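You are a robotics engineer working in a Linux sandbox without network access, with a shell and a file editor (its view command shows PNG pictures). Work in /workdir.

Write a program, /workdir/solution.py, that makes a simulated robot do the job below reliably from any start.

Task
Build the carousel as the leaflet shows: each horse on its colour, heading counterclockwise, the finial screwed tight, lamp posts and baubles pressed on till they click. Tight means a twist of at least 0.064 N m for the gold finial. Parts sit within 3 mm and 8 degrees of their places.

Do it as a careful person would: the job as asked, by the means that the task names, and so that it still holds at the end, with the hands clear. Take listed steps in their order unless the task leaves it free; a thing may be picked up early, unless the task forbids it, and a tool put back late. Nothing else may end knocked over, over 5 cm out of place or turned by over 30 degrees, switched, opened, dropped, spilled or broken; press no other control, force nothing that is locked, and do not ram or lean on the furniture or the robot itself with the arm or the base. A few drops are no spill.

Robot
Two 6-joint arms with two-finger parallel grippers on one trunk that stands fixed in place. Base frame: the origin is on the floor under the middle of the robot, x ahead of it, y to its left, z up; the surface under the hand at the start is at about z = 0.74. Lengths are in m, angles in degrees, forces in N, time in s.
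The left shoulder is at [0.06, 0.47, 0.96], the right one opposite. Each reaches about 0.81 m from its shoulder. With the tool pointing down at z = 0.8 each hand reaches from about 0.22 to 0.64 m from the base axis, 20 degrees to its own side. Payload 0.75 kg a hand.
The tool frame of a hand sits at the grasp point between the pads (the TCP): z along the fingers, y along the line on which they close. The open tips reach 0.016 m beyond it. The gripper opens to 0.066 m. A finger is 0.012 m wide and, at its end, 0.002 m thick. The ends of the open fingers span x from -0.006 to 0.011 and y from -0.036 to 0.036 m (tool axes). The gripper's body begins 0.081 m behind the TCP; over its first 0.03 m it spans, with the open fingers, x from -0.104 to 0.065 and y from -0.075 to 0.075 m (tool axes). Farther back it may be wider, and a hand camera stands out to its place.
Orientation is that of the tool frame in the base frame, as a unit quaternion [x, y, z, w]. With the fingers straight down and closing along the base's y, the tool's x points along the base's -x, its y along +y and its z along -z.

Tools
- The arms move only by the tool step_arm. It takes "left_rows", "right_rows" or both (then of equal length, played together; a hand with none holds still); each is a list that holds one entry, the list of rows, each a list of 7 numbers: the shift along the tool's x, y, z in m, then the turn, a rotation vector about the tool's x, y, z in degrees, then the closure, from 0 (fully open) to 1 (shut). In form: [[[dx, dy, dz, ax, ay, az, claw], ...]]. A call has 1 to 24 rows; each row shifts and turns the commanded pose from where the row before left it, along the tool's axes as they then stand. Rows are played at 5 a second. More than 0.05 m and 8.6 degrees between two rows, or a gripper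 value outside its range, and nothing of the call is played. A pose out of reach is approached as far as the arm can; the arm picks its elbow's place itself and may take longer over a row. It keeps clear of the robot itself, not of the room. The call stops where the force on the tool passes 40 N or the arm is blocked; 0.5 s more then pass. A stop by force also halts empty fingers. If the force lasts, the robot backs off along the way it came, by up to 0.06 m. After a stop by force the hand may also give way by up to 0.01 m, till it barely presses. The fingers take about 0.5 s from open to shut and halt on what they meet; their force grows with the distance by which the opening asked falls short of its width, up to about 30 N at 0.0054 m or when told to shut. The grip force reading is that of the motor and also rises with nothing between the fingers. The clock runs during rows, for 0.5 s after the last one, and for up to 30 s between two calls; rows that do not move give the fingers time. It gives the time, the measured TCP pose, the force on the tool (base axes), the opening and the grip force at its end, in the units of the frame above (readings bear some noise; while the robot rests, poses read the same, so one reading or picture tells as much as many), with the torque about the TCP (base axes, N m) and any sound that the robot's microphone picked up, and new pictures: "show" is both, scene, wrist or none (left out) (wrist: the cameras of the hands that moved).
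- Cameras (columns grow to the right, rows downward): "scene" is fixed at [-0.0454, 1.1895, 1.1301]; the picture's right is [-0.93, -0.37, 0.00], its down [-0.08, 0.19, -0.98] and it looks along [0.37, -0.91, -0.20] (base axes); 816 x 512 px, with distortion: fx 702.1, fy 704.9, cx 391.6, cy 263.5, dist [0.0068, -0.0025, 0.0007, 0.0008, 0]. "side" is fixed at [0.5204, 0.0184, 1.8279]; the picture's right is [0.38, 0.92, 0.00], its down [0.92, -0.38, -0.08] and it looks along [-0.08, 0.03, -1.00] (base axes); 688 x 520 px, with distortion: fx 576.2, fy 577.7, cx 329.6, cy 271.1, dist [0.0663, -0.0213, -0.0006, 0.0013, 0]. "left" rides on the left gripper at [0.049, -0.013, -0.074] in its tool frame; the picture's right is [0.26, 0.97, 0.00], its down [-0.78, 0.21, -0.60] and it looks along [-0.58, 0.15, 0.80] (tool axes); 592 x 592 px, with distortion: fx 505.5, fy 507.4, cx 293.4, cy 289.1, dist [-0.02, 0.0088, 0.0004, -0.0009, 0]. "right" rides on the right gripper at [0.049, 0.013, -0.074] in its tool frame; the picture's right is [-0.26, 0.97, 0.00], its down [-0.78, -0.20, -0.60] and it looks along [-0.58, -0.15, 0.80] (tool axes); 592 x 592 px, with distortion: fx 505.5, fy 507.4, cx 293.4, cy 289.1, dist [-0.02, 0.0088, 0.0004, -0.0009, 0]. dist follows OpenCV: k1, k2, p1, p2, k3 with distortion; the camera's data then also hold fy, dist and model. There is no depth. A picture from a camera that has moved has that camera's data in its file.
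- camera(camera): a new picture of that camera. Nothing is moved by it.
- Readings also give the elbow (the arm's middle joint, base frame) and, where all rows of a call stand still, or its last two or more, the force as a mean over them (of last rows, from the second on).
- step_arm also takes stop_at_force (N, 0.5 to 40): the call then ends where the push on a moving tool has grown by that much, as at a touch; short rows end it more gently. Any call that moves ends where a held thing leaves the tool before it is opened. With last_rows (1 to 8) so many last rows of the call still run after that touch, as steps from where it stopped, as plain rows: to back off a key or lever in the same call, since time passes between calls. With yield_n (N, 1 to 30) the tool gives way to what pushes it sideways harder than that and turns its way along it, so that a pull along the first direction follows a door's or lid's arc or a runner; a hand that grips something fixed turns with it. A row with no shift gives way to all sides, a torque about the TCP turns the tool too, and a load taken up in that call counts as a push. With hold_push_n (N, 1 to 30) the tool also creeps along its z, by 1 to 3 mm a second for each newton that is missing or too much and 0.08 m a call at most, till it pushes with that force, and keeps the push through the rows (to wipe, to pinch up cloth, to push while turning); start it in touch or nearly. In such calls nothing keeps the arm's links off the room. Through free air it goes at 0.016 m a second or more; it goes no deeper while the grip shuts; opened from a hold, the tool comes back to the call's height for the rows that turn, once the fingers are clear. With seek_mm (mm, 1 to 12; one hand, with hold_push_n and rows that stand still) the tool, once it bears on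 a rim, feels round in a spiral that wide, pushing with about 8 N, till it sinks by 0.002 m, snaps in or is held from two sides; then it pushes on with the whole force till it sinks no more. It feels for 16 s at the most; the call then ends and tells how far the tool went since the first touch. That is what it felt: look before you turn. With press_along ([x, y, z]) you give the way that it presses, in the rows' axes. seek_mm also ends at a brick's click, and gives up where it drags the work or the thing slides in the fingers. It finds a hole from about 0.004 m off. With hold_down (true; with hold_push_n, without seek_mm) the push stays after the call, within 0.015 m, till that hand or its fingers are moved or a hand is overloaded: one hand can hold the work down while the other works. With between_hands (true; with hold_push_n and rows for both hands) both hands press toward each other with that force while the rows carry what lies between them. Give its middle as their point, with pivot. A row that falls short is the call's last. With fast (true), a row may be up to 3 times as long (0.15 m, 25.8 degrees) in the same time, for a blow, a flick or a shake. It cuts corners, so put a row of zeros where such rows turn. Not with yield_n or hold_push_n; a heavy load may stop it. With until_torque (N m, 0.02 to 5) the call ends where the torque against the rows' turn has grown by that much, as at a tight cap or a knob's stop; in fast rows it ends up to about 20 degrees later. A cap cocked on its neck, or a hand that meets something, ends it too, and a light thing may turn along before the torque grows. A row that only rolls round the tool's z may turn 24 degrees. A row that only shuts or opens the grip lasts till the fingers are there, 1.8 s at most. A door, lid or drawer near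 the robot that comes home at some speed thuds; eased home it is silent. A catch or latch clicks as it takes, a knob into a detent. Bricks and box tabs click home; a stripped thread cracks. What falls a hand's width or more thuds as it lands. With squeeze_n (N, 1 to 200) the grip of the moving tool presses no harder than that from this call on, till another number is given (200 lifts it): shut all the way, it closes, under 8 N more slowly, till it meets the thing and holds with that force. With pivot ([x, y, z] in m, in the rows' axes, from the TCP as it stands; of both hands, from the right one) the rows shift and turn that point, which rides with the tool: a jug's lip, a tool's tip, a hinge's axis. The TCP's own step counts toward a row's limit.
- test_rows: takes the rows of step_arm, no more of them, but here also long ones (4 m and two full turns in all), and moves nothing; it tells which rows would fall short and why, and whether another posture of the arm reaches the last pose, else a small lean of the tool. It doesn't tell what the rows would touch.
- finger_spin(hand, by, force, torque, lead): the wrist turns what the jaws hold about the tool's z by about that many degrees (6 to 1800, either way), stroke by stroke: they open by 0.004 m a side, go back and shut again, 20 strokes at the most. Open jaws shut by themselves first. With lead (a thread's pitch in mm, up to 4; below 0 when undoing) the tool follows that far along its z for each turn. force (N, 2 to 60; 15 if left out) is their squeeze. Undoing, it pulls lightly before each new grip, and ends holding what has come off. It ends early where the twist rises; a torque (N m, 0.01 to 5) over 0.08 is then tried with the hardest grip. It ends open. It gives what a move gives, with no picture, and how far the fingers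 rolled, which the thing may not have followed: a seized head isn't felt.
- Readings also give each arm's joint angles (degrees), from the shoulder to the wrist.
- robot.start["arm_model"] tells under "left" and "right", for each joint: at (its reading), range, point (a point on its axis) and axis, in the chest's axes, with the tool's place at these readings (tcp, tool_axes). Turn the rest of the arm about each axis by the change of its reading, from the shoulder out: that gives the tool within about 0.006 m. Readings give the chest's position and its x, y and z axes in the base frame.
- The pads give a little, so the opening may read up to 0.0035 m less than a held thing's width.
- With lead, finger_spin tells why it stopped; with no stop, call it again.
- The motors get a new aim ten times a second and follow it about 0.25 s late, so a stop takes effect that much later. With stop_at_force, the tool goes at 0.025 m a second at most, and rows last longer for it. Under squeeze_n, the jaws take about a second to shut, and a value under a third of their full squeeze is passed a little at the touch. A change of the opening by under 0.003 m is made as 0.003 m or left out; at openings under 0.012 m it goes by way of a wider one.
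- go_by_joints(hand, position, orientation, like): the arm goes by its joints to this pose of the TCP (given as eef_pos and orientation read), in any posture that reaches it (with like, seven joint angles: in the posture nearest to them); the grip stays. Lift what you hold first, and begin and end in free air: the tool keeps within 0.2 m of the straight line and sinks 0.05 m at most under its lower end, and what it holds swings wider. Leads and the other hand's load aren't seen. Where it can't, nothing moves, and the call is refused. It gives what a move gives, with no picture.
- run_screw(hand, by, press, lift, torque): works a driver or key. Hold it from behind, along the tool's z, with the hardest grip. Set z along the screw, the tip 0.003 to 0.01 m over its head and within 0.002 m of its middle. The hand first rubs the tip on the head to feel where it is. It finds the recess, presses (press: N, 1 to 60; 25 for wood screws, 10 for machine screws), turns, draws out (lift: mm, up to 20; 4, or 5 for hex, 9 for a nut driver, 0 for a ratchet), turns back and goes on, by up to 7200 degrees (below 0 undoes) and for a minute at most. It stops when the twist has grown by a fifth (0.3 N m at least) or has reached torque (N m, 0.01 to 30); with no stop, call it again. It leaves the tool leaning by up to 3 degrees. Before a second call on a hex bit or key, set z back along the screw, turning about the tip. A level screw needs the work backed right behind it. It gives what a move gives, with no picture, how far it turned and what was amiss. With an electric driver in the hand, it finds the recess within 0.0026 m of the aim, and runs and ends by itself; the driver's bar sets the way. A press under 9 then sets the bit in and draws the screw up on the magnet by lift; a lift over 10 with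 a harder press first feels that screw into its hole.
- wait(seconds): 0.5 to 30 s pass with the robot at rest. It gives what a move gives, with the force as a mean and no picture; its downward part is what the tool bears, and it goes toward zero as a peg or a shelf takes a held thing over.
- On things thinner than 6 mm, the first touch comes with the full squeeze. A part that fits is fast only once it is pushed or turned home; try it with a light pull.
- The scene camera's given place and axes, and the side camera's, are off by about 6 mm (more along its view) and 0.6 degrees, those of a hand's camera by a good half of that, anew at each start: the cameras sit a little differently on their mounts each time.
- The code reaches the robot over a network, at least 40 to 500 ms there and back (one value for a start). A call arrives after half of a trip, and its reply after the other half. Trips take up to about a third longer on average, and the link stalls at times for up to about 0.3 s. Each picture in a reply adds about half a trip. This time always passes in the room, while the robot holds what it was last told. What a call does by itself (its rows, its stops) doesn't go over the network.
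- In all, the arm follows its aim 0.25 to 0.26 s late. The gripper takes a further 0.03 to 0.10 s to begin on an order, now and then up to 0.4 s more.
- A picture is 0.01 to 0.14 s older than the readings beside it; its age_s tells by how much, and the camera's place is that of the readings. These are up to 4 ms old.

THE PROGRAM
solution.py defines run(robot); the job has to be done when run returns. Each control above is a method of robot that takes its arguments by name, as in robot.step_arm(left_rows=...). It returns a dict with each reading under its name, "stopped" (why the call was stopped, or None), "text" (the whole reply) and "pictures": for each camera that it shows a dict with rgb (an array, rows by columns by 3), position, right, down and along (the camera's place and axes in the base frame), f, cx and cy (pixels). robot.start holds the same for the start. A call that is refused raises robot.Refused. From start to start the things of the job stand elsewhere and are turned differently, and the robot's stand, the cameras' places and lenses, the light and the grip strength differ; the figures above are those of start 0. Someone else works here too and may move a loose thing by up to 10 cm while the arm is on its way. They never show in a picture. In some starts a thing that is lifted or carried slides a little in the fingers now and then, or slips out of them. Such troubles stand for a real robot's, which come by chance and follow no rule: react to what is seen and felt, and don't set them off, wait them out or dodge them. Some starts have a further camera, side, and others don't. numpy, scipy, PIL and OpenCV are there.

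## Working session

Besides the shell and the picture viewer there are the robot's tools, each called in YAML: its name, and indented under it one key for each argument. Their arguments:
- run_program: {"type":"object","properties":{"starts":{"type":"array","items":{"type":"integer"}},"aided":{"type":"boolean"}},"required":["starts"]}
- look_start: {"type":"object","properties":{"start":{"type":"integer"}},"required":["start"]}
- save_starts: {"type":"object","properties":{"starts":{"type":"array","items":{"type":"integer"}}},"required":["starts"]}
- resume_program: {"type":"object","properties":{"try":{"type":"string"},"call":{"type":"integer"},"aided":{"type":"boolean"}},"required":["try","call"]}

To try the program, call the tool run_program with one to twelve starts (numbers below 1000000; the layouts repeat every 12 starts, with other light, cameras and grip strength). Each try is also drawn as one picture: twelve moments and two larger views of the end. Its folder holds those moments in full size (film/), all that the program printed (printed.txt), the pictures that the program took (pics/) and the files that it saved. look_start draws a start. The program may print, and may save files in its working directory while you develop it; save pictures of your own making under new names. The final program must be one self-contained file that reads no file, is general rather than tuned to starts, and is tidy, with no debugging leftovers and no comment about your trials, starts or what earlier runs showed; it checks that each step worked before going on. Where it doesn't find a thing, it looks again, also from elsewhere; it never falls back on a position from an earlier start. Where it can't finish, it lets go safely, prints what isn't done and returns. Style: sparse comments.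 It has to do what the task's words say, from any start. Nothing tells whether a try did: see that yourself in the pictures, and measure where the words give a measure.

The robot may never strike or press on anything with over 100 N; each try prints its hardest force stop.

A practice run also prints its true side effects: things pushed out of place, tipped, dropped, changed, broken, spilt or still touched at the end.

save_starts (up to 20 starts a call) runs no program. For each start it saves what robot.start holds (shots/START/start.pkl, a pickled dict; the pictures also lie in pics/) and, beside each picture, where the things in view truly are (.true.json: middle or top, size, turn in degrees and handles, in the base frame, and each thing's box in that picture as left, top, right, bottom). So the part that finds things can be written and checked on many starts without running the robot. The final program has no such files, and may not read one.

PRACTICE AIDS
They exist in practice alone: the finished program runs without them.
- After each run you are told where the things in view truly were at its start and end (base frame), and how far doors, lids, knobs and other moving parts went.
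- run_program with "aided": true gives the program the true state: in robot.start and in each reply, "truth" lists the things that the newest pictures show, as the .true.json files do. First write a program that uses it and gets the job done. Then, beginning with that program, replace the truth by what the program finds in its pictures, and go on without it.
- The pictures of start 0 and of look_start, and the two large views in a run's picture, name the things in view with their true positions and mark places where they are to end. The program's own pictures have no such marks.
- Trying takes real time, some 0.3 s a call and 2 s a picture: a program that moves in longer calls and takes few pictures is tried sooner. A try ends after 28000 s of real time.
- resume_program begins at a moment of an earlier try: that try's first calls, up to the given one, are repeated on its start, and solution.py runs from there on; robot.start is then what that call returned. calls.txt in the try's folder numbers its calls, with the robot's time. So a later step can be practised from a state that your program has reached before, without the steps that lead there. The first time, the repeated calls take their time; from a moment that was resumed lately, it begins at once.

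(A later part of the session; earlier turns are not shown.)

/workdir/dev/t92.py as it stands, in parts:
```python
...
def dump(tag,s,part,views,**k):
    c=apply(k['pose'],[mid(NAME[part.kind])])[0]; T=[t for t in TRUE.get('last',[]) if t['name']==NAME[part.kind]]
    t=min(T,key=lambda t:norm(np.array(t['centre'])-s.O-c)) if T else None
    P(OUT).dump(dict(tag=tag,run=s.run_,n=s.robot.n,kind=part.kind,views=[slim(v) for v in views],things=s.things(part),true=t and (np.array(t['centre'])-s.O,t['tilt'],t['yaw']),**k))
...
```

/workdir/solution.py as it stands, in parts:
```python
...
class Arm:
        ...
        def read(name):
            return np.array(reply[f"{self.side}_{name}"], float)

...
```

```bash
cd /workdir && sed -n 2050,2587p solution.py
```

```text
# ---------------------------------------------------------------- fitting parts

AIM_SPOTS = combos(*[np.arange(-2, 2.01, 0.1) * MM] * 2).T
TENON_TURNS = np.array([0, 0, 3, -3, 5.5, -5.5]) * DEG
PINCH_FORCES, FOOT_FORCES = (6, 9, 12, 15, 18, 18), (6, 9, 12, 15, 18, 21, 24, 24)
POST_FOOT, POST_STEM, THREAD = np.array([12.5, 18, 6]) * MM
FINIAL_OPENING, FINIAL_SQUEEZE, FINIAL_TORQUE = FINIAL.width + FINGER_ROOM, 20, 0.09


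class Seat:
    """The place of a part on the deck, or on the part that carries it."""

    def __init__(self, offset, carrier=None):
        self.offset, self.carrier = offset, carrier

    @property
    def base(self):
        return (self.carrier.shape, self.carrier.pose) if self.carrier else DECK_IN_PLACE

    @property
    def pose(self):
        return self.base[1] @ self.offset


class Fitter(Hands):
    """Sets parts into their seats with one hand while the other hand's camera watches."""

    def watch_posts(self, watcher, points):
        """Postures from which the free arm's camera sees these points, their costs and the costs of pairing them."""
        worker, middle = self.other(watcher), points.mean(0)
        drops = np.linspace(0, worker.part.kind.mouth + LINE_UP, 3) if worker.part else [0]
        hanging = [(shape, raised(pose, -drop)) for shape, pose in limbs(worker) + burden(worker) for drop in drops]
        terrain = Terrain(self.scenery, self.things(), hanging)
        q, sights, cost = viewpoints(watcher, middle, (0.15, 0.18, 0.22, 0.27), terrain, 22 * MM)
        eyes, blockers = (watcher.tool(q) @ watcher.mount)[:, :3, 3], self.things() + limbs(worker)
        hidden = np.mean([cast(p, unit(eyes - p), blockers)[0] < norm(eyes - p, axis=1) for p in points], 0)
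        cost = 0.3 * cost + 8 * hidden + 10 * norm(eyes - middle, axis=1) + 8 * (sights[:, 2] + 0.5) ** 2
        level = unit(sights[:, :2])
        return q, cost, 4 * (level @ level.T) ** 2 + 0.1 * norm(q - q[:, None], axis=2)

    def witness(self, watcher):
        """A view of the work, with a fresh reading of the other arm, which settles a little after each move."""
        view, worker = watcher.look(), self.other(watcher)
        worker.note(watcher.reply)
        view.screens += limbs(worker)[:3]
        view.cover([])
        return view

    def place_canopy(self, canopy, pose):
        for part in (*self.those(FITTED, BAUBLE), canopy):
            part.pose = pose @ inv(canopy.pose) @ part.pose

    def register(self, views, seat):
        """Sets the poses of these views right by the thing that bears the seat."""
        if seat.carrier and seat.carrier.kind is CANOPY:
            pose, quality = self.measure(seat.carrier, seat.carrier.pose, views, (1, 1, 0.3, 1, 1, 5))
            if quality < 0.25:
                raise Trouble("the canopy is not to be seen in its place")
            self.place_canopy(seat.carrier, pose)
        shape, pose = seat.base
        others = [thing for thing in self.things() if thing[0] is not shape] + sum(map(burden, self.arms), [])
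        stiffness = np.diag(np.repeat([1 / (1.5 * MM), 1 / (0.5 * DEG)], 3) ** 2)
        for view in views:
            seen = fit_shape(shape, pose, [view], lambda p: (stiffness, gap(p, pose)), others, (10, 6, 4, 3, 2, 2))[0]
            view.pose = pose @ inv(seen) @ view.pose
            view.screens = [(screen, pose @ inv(seen) @ place) for screen, place in view.screens]
        return views

    def watch(self, watcher, points, seat):
        """Two views of these points from different sides."""
        self.open_wide(watcher)
        q, cost, pairing = self.watch_posts(watcher, points)
        partners = (cost + pairing).min(1, initial=np.inf)
        first = self.move_to_best(watcher, q, cost + partners + 1e-3 * norm(q - watcher.q, axis=1))
        view = self.witness(watcher)
        self.move_to_best(watcher, q, cost + pairing[first])
        return self.register([view, self.witness(watcher)], seat)

    def approach(self, arm, seat):
        kind = arm.part.kind
        cost, _, goal = best_pose(arm, seat.pose[None], self.terrain(), 2 * MM, rise=kind.mouth + LINE_UP)
        if not np.isfinite(cost):
            raise Trouble(f"the {kind.name} cannot be brought to its place in this grip")
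        self.hover(arm, raised(goal, kind.mouth) @ inv(arm.hold))

    def line_up(self, arm, seat):
        """Holds the part just over its seat and has the other hand measure how it sits; gives its goal."""
        part, mouth = arm.part, arm.part.kind.mouth
        arm.glide(raised(facing(part.kind.period, arm.held(), seat.pose), mouth + LINE_UP) @ inv(arm.hold))
        views = self.watch(self.other(arm), apply(seat.pose, [(0, 0, mouth + z * MM) for z in (0, 12, 24)]), seat)
        if not self.refit_hold(arm, views, lambda start: self.measure(part, start, views)):
            raise Trouble(f"the {part.kind.name} does not sit well in the hand")
        if part.kind in COLUMNS:
            arm.hold = inv(arm.tool()) @ self.square_up(part, arm.held(), views)
        return facing(part.kind.period, arm.held(), seat.pose)

    def peck(self, arm, goal):
        """Sets the part lightly on the likeliest spots, one after the other, till it sinks in.

        The finial keeps well off its rod and is set down only once, as its thread could catch before the hand rises."""
        kind, foot = arm.part.kind, arm.hold[:3, 3]
        mouth, depth = raised(goal, kind.mouth), np.clip(0.45 * kind.mouth, 2.8 * MM, 4.5 * MM)
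        bite = min(0.76 * depth, 0.6 * kind.mouth)
        arm.poise(raised(mouth, (10 if kind is FINIAL else 4) * MM) @ inv(arm.hold), foot, 0.8 * MM, 3)
        odds, drift = bell(AIM_SPOTS, 0.5 * MM), np.zeros(2)
        for angle in [0] if kind is FINIAL else TENON_TURNS * (kind in COLUMNS):
            spot = AIM_SPOTS[cv2.GaussianBlur(odds.reshape(41, 41), (0, 0), 3).argmax()]
            arm.land(shift(*spot - drift, -depth) @ mouth @ turn(Z, angle) @ inv(arm.hold))
            offset = (arm.held() - mouth)[:3, 3]
            if -bite - 0.2 * MM < offset[2] < 2.2 * MM - depth:
                arm.play([arm.aim + arm.give(1.5 * DOWN, foot)] * 2)
            if (arm.held() - mouth)[2, 3] < -bite:
                return True
            drift += 0.4 * (offset[:2] - spot)
            odds *= 1 - 0.9 * bell(AIM_SPOTS - offset[:2], 0.33 * MM)
        return False

    def is_in(self, arm, seat):
        """Whether the other hand sees the part below the rim of its seat."""
        kind, views = arm.part.kind, self.register([self.witness(self.other(arm))], seat)
        pose, quality = refine(kind, arm.held(), views, self.things(), anchored(kind, arm.held(), (1, 1, 3, 4, 4, 1)))
        return quality > 0.3 and (pose - seat.pose)[2, 3] < max(kind.mouth - 1.2 * MM, 1.2 * MM)

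    def has_caught(self, arm, goal, canopy):
        """Whether the finial's thread has caught, so that the canopy comes along when it is lifted a little."""
        for height in np.arange(6, 17, 2) * MM:
            arm.glide(raised(goal, height) @ inv(arm.hold), pace=4 * MM)
            views, rise = [self.witness(self.other(arm))], (arm.held() - goal)[2, 3]
            if rise > 4.5 * MM:
                break
        pose, _ = best_fit(self.measure(canopy, raised(canopy.pose, z), views, (1, 1, 2, 1, 1, 5)) for z in (0, rise))
        return (pose - canopy.pose)[2, 3] > 2 * MM

    def enter(self, arm, seat):
        """Gets the part into its seat, as far as it goes without force; gives the pose that it has when home."""
        kind = arm.part.kind
        self.approach(arm, seat)
        for _ in range(6):
            goal = self.line_up(arm, seat)
            if norm(gap(arm.held(), goal)[3:]) > 7 * DEG:
                arm.lift(LINE_UP)
                self.approach(arm, seat)
            elif self.peck(arm, goal) and self.is_in(arm, seat) or kind is FINIAL and self.has_caught(arm, goal, seat.carrier):
                goal = facing(0, arm.held(), shift(*(arm.held() - goal)[:2, 3]) @ goal)
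                if self.sink(arm, goal):
                    return goal
        raise Trouble(f"the {kind.name} does not go in")

    def sink(self, arm, goal):
        """Slides a part down into its seat; False if it sticks."""
        for height in np.arange(0, arm.part.kind.mouth, 12 * MM)[::-1]:
            arm.glide(raised(goal, height) @ inv(arm.hold), pace=4 * MM)
            if (arm.held() - goal)[2, 3] > height + 12 * MM:
                break
        arm.play([arm.aim + arm.give(2 * DOWN, arm.hold[:3, 3])] * 2)
        return (arm.held() - goal)[2, 3] < 5 * MM

    def clicked(self):
        return any(arm.clicked for arm in self.arms)

    def hush(self):
        for arm in self.arms:
            arm.clicked = False

    def press(self, arm, point, floor, forces, centring):
        """Presses with a point of the tool, force after force, till there is a click or it sinks to the place `floor`.

        `centring` is the share of its sideways drift that is made good each time, so that a tall part does not jam."""
        aim = arm.aim
        with suppress(Trouble):
            for force in forces:
                offset = apply(arm.tool(), [point])[0] - floor
                if self.clicked() or offset[2] < 0:
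                    break
                aim = aim + centring * (arm.joints(shift(*-offset[:2]) @ arm.tool(), arm.q) - arm.q)
                arm.play([aim + arm.give(force * DOWN, point)] * 2)

    def view_of(self, part, seat):
        watcher = max(self.arms, key=lambda arm: norm(arm.tool()[:2, 3] - part.pose[:2, 3]))
        return self.watch(watcher, apply(part.pose, part.shape.points[:5]), seat)

    def inspect(self, part, seat):
        """Measures a part that has been let go; gives how far it is from its seat, as a nudge."""
        views = self.view_of(part, seat)
        part.pose, quality = self.measure(part, part.pose, views, (1.5, 1.5, 2, 4, 4, 5))
        if quality < 0.35:
            part.state = MISSING
            raise Trouble(f"the {part.kind.name} is not in its place")
        if part.kind is LOWER:
            part.pose = self.square_up(part, part.pose, views)
        middle = shift(*part.shape.middle)
        return gap(facing(part.kind.period, part.pose, seat.pose) @ middle, part.pose @ middle)

    @contextmanager
    def astride(self, arm, tool, opening, tall=0.0):
        """Brings the open fingers down about a fitted part, and afterwards takes them off it whatever has happened.

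        `tall` is how much farther than usual the part stands up between them."""
        arm.rest(2, opening)
        self.hover(arm, raised(tool, tall))
        arm.poise(raised(tool, tall + 8 * MM), PAD_END, 1.5 * MM, 3)
        arm.land(tool)
        arm.confirm(tool, 3 * MM)
        try:
            yield
        finally:
            arm.rest(2, opening, squeeze_n=200)
            arm.lift(tall + HOVER)

    def grip_in_place(self, part):
        """The arm, the tool's pose and the opening with which to grip a fitted part."""
        cost, *grip = best_grip(part, self.arms, self.terrain(part), SLANT_COSTS[:, None], (np.inf, np.inf))
        if not np.isfinite(cost):
            raise Trouble(f"no hand gets at the {part.kind.name}")
        return grip

    def low_grip(self, post):
        """Like `grip_in_place`, but so that the fingertips bear on a lamp post's foot and cannot slide."""
        corners, opening = shift(*PAD_END) @ shift(-5.5 * MM * np.clip(SLANTS / (25 * DEG), -1, 1)), POST.width + FINGER_ROOM
        tools = raised(post.pose, POST_FOOT) @ SPINS @ inv(corners @ turn(Y, np.pi - SLANTS))[:, None]
        costs = np.array([effort(arm, tools, self.terrain(post), opening) for arm in self.arms]) + 3 * SLANT_COSTS[:, None]
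        if not np.isfinite(costs.min()):
            raise Trouble("no hand gets at the foot of the lamp post")
        side, slant, spin = np.unravel_index(costs.argmin(), costs.shape)
        return self.arms[side], tools[slant, spin], opening

    def pinch(self, part, grip, forces, centring=0.0, tall=0.0):
        """Grips a part on its peg, in another way each time, and presses it down."""
        arm, tool, opening = grip
        foot = (inv(tool) @ part.pose)[:3, 3]
        arm.rest(2, opening)
        self.hover(arm, raised(tool, tall))
        seen, quality = self.measure(part, part.pose, [self.witness(arm)], (2, 2, 0.7, 1, 1, 1))
        tool = shift(*(seen - part.pose)[:3, 3] * (quality > 0.35)) @ tool
        with self.astride(arm, tool, opening, tall):
            arm.rest(5, 0)
            self.press(arm, foot, apply(tool, [foot])[0] + (6 * MM + tall / 4) * DOWN, forces, centring)
            arm.slacken()
        arm.mishaps.append(arm.joints(tool))

    def true_up(self, lead, tolerance):
        """Turns the canopy lightly by its hub till it is square with the deck, but for this lead."""
        canopy = self.those(FITTED, CANOPY)[0]
        for _ in range(3):
            self.view_of(canopy, Seat(np.eye(4), canopy))
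            angle = wrap(lead - np.arctan2(*canopy.pose[1::-1, 0]), CANOPY.period)
            if abs(angle) < tolerance:
                break
            arm, tool, opening = self.grip_in_place(canopy)
            with self.astride(arm, tool, opening):
                arm.rest(8, 0, squeeze_n=5)
                arm.glide(canopy.pose @ turn(Z, angle) @ inv(canopy.pose) @ tool)
            self.place_canopy(canopy, canopy.pose @ turn(Z, angle))

    def screw(self, finial, seat):
        """Turns the finial down till it withstands the torque."""
        terrain, home = self.terrain(finial), raised(upright(seat.pose), -THREAD)
        arm, tools = max(((arm, longest_stroke(arm, raised(home, 2 * MM), hold, terrain))
                          for hold in holds(FINIAL)[::-1] for arm in self.arms), key=lambda stroke: len(stroke[1]))
        if len(tools) < 5:
            raise Trouble("no hand can turn the finial")
        with self.astride(arm, raised(tools[0], finial.pose[2, 3] - home[2, 3]), FINIAL_OPENING):
            self.wind(arm, finial, home, tools)

    def resistance(self, arm, tools):
        """Turns the hand through these poses; gives the mean torque that it then bears."""
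        arm.glide(*tools)
        torques = [arm.wrench[5]]
        for _ in range(2):
            arm.rest()
            torques.append(arm.wrench[5])
        return np.mean(torques)

    def wind(self, arm, finial, home, tools):
        """Turns stroke by stroke, first with open fingers, till the torque twice in a row is well over that of free turning.

        The last strokes are short, as the fingers slide on the tight finial and would then lever it aside."""
        free, firm, short = [], 0, 0
        for count in range(8 * len(SPINS) // len(tools) + 40):
            pose, quality = self.measure(finial, finial.pose, [self.witness(arm)], (1.5, 1.5, 2, 2, 2, 2))
            if quality < 0.35:
                raise Trouble("the finial is not to be seen")
            left, idle = np.clip(pose[2, 3] - home[2, 3], 0, THREAD), count < 3
            finial.pose, stroke = raised(home, left), raised(tools, left - MM)
            short += bool(short or left < 0.9 * MM)
            if not idle:
                arm.rest(4, 0, squeeze_n=FINIAL_SQUEEZE + max(short - 28, 0))
                if abs(arm.opening - 23 * MM) > 2.4 * MM:
                    raise Trouble("the fingers have missed the finial")
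            torque = self.resistance(arm, stroke[1:4])
            firm = firm + 1 if not idle and torque > np.percentile(free, 70) + FINIAL_TORQUE else 0
            if firm >= 2 and left < 1.5 * MM:
                return
            if idle or not (short or firm):
                free.append(torque)
            if idle or short or firm:
                stroke = stroke[:4]
            arm.glide(*stroke[4:])
            arm.rest(2, FINIAL_OPENING, squeeze_n=200)
            arm.glide(*raised(stroke[::-1], MM))
        raise Trouble("the finial does not get tight")


# ---------------------------------------------------------------- the leaflet

QUARTERS = turn(Z, np.arange(4) * 90 * DEG)
# The canopy is set a little ahead, as screwing the finial down takes it along.
CANOPY_LEAD = 2.5 * DEG
# The kind of part, the kind that carries it and its pose on that.
STEPS = [*((POST, None, QUARTERS[k] @ shift(47 * MM, 47 * MM)) for k in (0, 3, 1, 2)),
         *((HORSES[k], None, QUARTERS[k] @ shift(48 * MM, 0, -10 * MM) @ QUARTERS[1]) for k in (0, 1, 3, 2)),
         (LOWER, None, shift(z=-10 * MM)),
         (UPPER, LOWER, shift(z=40 * MM)),
         (CANOPY, UPPER, shift(z=50 * MM) @ turn(Z, CANOPY_LEAD)),
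         (FINIAL, CANOPY, shift(z=46 * MM + THREAD)),
         *((BAUBLE, CANOPY, QUARTERS[k] @ shift(54 * MM, 0, 21.7 * MM)) for k in (0, 1, 3, 2))]
ROD_TOP = np.array([0, 0, 134]) * MM
AWKWARD = 7


def built_before(kind):
    """The (shape, pose) pairs of all that will stand when the last part of this kind is fetched."""
    last = max(index for index, step in enumerate(STEPS) if step[0] is kind)
    things, poses = [DECK_IN_PLACE], {None: np.eye(4)}
    for fitted, carrier, offset in STEPS[:last]:
        poses[fitted] = poses[carrier] @ offset
        things.append((fitted.shape, poses[fitted]))
    return things


class Builder(Fitter):
    """Works through the leaflet's steps."""

    def __init__(self, robot):
        super().__init__(robot)
        self.done = 0

    def grip_cost(self, part, terrain=None):
        return best_grip(part, self.arms, terrain or self.terrain(part))[0]

    def move_aside(self, part):
        _, arm, tool, opening = best_grip(part, self.arms, self.terrain(part))
        if self.grasp(arm, part, tool, opening):
            self.set_aside(arm)

    def push(self, arm, stroke):
        """Lowers the part in the hand to one pose, slides it to another and back, and lifts it."""
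        self.carry(arm, stroke[0])
        start, end = stroke @ inv(arm.hold)
        arm.poise(raised(start, 6 * MM), arm.hold[:3, 3], 1.5 * MM, 3)
        arm.land(start)
        arm.confirm(start, 4 * MM)
        arm.glide(end, pace=4 * MM)
        arm.glide(raised(start, MM), pace=8 * MM)
        arm.lift(HOVER)

    def rake(self, part):
        """Pushes a part that no hand gets at into the open, with the foot of a horse."""
        horses = [horse for horse in self.those(LOOSE, *HORSES) if horse is not part and self.grip_cost(horse) < AWKWARD]
        if not horses:
            raise Trouble(f"no hand gets at the {part.kind.name}")
        base = self.nearer(part.middle).base[:2, 3]
        horse, arm = min(horses, key=lambda h: abs(norm(h.middle[:2] - base) - 0.45) - h.pose[2, 2]), None
        for _ in range(14):
            terrain = self.terrain(part, horse)
            strokes, shifts, costs = Raking(part, self.arms, terrain).pushes(horse.shape)
            totals = costs + [(efforts(horse.kind, stroke, self.arms, terrain, RELEASE_ROOM).mean(1)
                               + SLANT_COSTS[:, None]).min() for stroke in strokes]
            if not np.isfinite(totals).any():
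                raise Trouble(f"the {part.kind.name} cannot be pushed")
            if arm:
                as_held = costs + effort(arm, strokes @ inv(arm.hold), terrain, arm.opening).mean(1)
                if as_held.min() < totals.min() + 3.5:
                    totals = as_held
                else:
                    self.set_aside(arm)
                    arm = None
            index = totals.argmin()
            arm = arm or self.fetch(horse, strokes[index])
            self.push(arm, strokes[index])
            part.pose, part.state = shift(*shifts[index]) @ part.pose, MISSING
            self.find()
            if part.state != LOOSE or self.grip_cost(part) < AWKWARD - 2:
                break
        self.set_aside(arm)

    def trim_mound(self, part):
        """Lets the fingers come right up to a thing that a part has rolled against; False if that is of no use."""
        if (norm(SEARCH_AREA[self.clutter, :2] - part.middle[:2], axis=1) < part.kind.width / 2 + 12 * MM).any():
            about = (norm(FLOOR_PLAN - part.middle[:2], axis=2) < 0.07) & (ground(FLOOR_PLAN) == TABLE_Z)
            for drop in (0.015, 0.025, 0.035, 0.045):
                scenery = np.float32(np.maximum(self.scenery - drop * about, self.platform()))
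                if self.grip_cost(part, Terrain(scenery, self.things(part))) < AWKWARD:
                    self.scenery = scenery
                    return True
        return False

    def open_up(self, part):
        """Makes a part easier to get at, by moving a neighbour that is in the way or else by raking it out."""
        if self.trim_mound(part):
            return
        neighbours = [p for p in self.those(LOOSE) if p is not part and self.grip_cost(p) < AWKWARD]
        cost, _, tool, opening = best_grip(part, self.arms, self.terrain(part, *neighbours))
        if cost < AWKWARD:
            blockers = [p for p in neighbours
                        if not Terrain(self.scenery - 1, [(p.shape, p.pose)]).clears(tool[None], opening, 5 * MM)]
        else:
            blockers = [p for p in neighbours if norm(p.middle - part.middle) < 0.1 and not p.moves]
        if blockers:
            self.move_aside(min(blockers, key=lambda p: norm(p.middle - part.middle)))
        else:
            self.rake(part)

    def make_way(self):
        """Brings those parts into the open that would be hard to get at once the carousel is growing."""
        for _ in range(24):
            shut_in = [part for part in self.those(LOOSE)
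                       if part.kind not in (POST, *HORSES) and remote(part.middle, self.arms)
                       or self.grip_cost(part, Terrain(self.scenery, built_before(part.kind))) > AWKWARD]
            if not shut_in:
                return
            cost, part = min(((self.grip_cost(part), part) for part in shut_in), key=lambda option: option[0])
            if cost < AWKWARD:
                self.move_aside(part)
            else:
                self.open_up(part)

    def choose(self, kind):
        """The loose part of this kind that is easiest to take."""
        for _ in range(4):
            parts = self.those(LOOSE, kind)
            if not parts:
                raise Trouble(f"no {kind.name} is to be found")
            cost, part = min(((self.grip_cost(part), part) for part in parts), key=lambda option: option[0])
            if np.isfinite(cost):
                return part
            self.open_up(part)
        raise Trouble(f"no hand gets at the {kind.name}")

    def set_in(self, kind, seat):
        """Fetches a part and leaves it in its seat."""
        part = self.choose(kind)
        if kind in COLUMNS:
            self.examine(part)
        arm = self.fetch(part, seat.pose[None])
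        self.hush()
        goal = self.enter(arm, seat)
        if kind in (POST, BAUBLE):
            with suppress(NoWay):
                self.move(self.other(arm), PARKED)
            self.press(arm, arm.hold[:3, 3], goal[:3, 3] + (3 if kind is POST else 6) * MM * DOWN, PINCH_FORCES,
                       0.6 * (kind is POST))
        self.let_go(arm, part, facing(kind.period, goal, seat.pose), FITTED)
        return part

    def step(self, kind, carrier, offset):
        """Does one step of the leaflet, or what is left of it, and checks it."""
        if kind is FINIAL:
            self.true_up(CANOPY_LEAD, 3 * DEG)
        seat = Seat(offset, carrier and self.those(FITTED, carrier)[0])
        there = [part for part in self.those(FITTED, kind) if norm((part.pose - seat.pose)[:3, 3]) < 0.02]
        part = there[0] if there else self.set_in(kind, seat)
        if kind in (POST, BAUBLE) and self.clicked():
            return
        miss = self.inspect(part, seat)
        if kind is CANOPY:
            miss[5] = 0
        if kind is FINIAL:
            miss[2] = max(miss[2], 0)
        if norm(miss[:3]) > 2.6 * MM or norm(miss[3:]) > 4.5 * DEG:
            part.state = LOOSE
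            raise Trouble(f"the {kind.name} does not sit well")
        if kind is FINIAL:
            self.screw(part, seat)
        elif kind in (POST, BAUBLE):
            if kind is POST:
                self.pinch(part, self.low_grip(part), FOOT_FORCES, 0.6, POST_STEM)
            else:
                self.pinch(part, self.grip_in_place(part), PINCH_FORCES)
            if not self.clicked():
                raise Trouble(f"the {kind.name} does not click")
            part.pose = seat.pose

    def withdraw(self):
        """Lifts the hands out of the work, empties them and takes them clear.

        A finial that may be on its thread is left there, as it would take the canopy along."""
        for arm in self.arms:
            if arm.part in self.those(HELD, FINIAL) and norm(arm.held()[:3, 3] - ROD_TOP) < 7 * MM:
                self.let_go(arm, arm.part, shift(*ROD_TOP), FITTED)
            elif np.abs(arm.q - PARKED).max() > 6 * DEG:
                arm.lift(HOVER / 2 + (arm.part.kind.mouth if arm.part else 0))
        for arm in self.arms:
            if arm.part:
                self.set_aside(arm)
        for arm in sorted(self.arms, key=lambda arm: -norm(arm.tool()[:2, 3])):
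            with suppress(NoWay):
                self.park(arm)

    def persist(self, job, *arguments, tries=12):
        for arm in self.arms:
            arm.mishaps = []
        for attempt in range(1, tries + 1):
            try:
                if attempt > 1:
                    self.withdraw()
                    self.find()
                return job(*arguments)
            except Trouble as trouble:
                print(f"Trouble: {trouble}.")
                if attempt == tries:
                    raise

    def build(self):
        self.survey()
        self.persist(self.make_way)
        for step in STEPS:
            # The fingers work between the horses for the columns, so these are checked again before they are roofed in.
            rechecks = [earlier for earlier in STEPS if step[0] is CANOPY and earlier[0] in HORSES]
            for arguments in (*rechecks, step):
                self.persist(self.step, *arguments)
            self.done += 1
        self.persist(self.true_up, 0, 2 * DEG)


def run(robot):
    builder = Builder(robot)
    try:
        builder.build()
        outcome = "The carousel is built."
    except Exception as trouble:
        undone = [kind.name for kind, _, _ in STEPS[builder.done:]] or ["squaring the canopy with the deck"]
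        outcome = f"Giving up: {trouble}. Not done: {', '.join(undone)}."
    with suppress(Trouble, robot.Refused):
        builder.persist(builder.withdraw, tries=3)
    print(outcome)
```

```bash
cd /workdir; python3 -m pyflakes solution.py 2>&1 | head; python3 - <<'E'
import ast,re
src=open('/workdir/solution.py').read()
t=ast.parse(src)
names=set()
for n in ast.walk(t):
    if isinstance(n,(ast.FunctionDef,ast.ClassDef)): names.add(n.name)
for n in t.body:
    if isinstance(n,ast.Assign):
        for tg in n.targets:
            for m in ast.walk(tg):
                if isinstance(m,ast.Name): names.add(m.id)
for n in ast.walk(t):
    if isinstance(n,ast.Attribute) and isinstance(n.ctx,ast.Store): names.add(n.attr)
print([n for n in names if len(re.findall(r'\b'+n+r'\b',src))<2])
print(max(len(l) for l in src.splitlines()), 'open(' in src, 'truth' in src)
print([i for i,m in enumerate(src.split('\n\n\n\n'))].__len__())
E
cat build.py
```

```text
python3.13: No module named pyflakes
[]
127 False False
3
import glob
open('/workdir/solution.py','w').write('\n'.join(open(f).read() for f in sorted(glob.glob('/workdir/src/[0-9]*.py'))))
```

View /workdir/runs/045_start240/film.png

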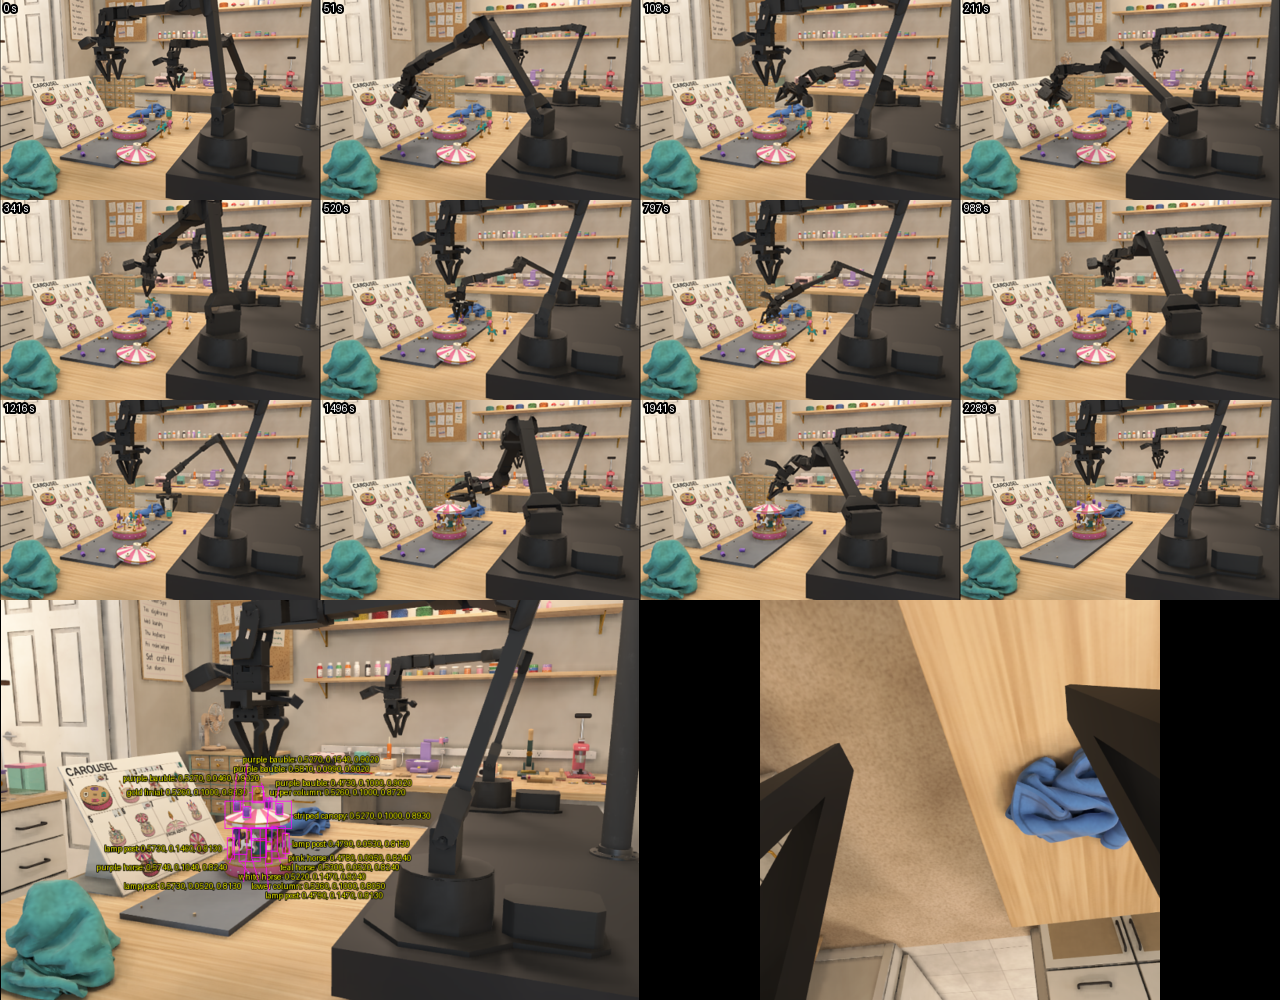

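```bash
cd /workdir && cat > build.py <<'E'
import glob
open('/workdir/solution.py','w').write('\n\n\n'.join(open(f).read().strip('\n') for f in sorted(glob.glob('/workdir/src/[0-9]*.py')))+'\n')
E
python3 build.py && diff solution.py solution_bak22.py; python3 -c "
import ast;print(ast.dump(ast.parse(open('/workdir/solution.py').read()))==ast.dump(ast.parse(open('/workdir/solution_bak22.py').read())))"; cp solution.py solution_046.py; df -h /workdir | tail -1
```

```text
112a113
> 
548a550
> 
True
/dev/vda        252G   45G   38G  55% /
```

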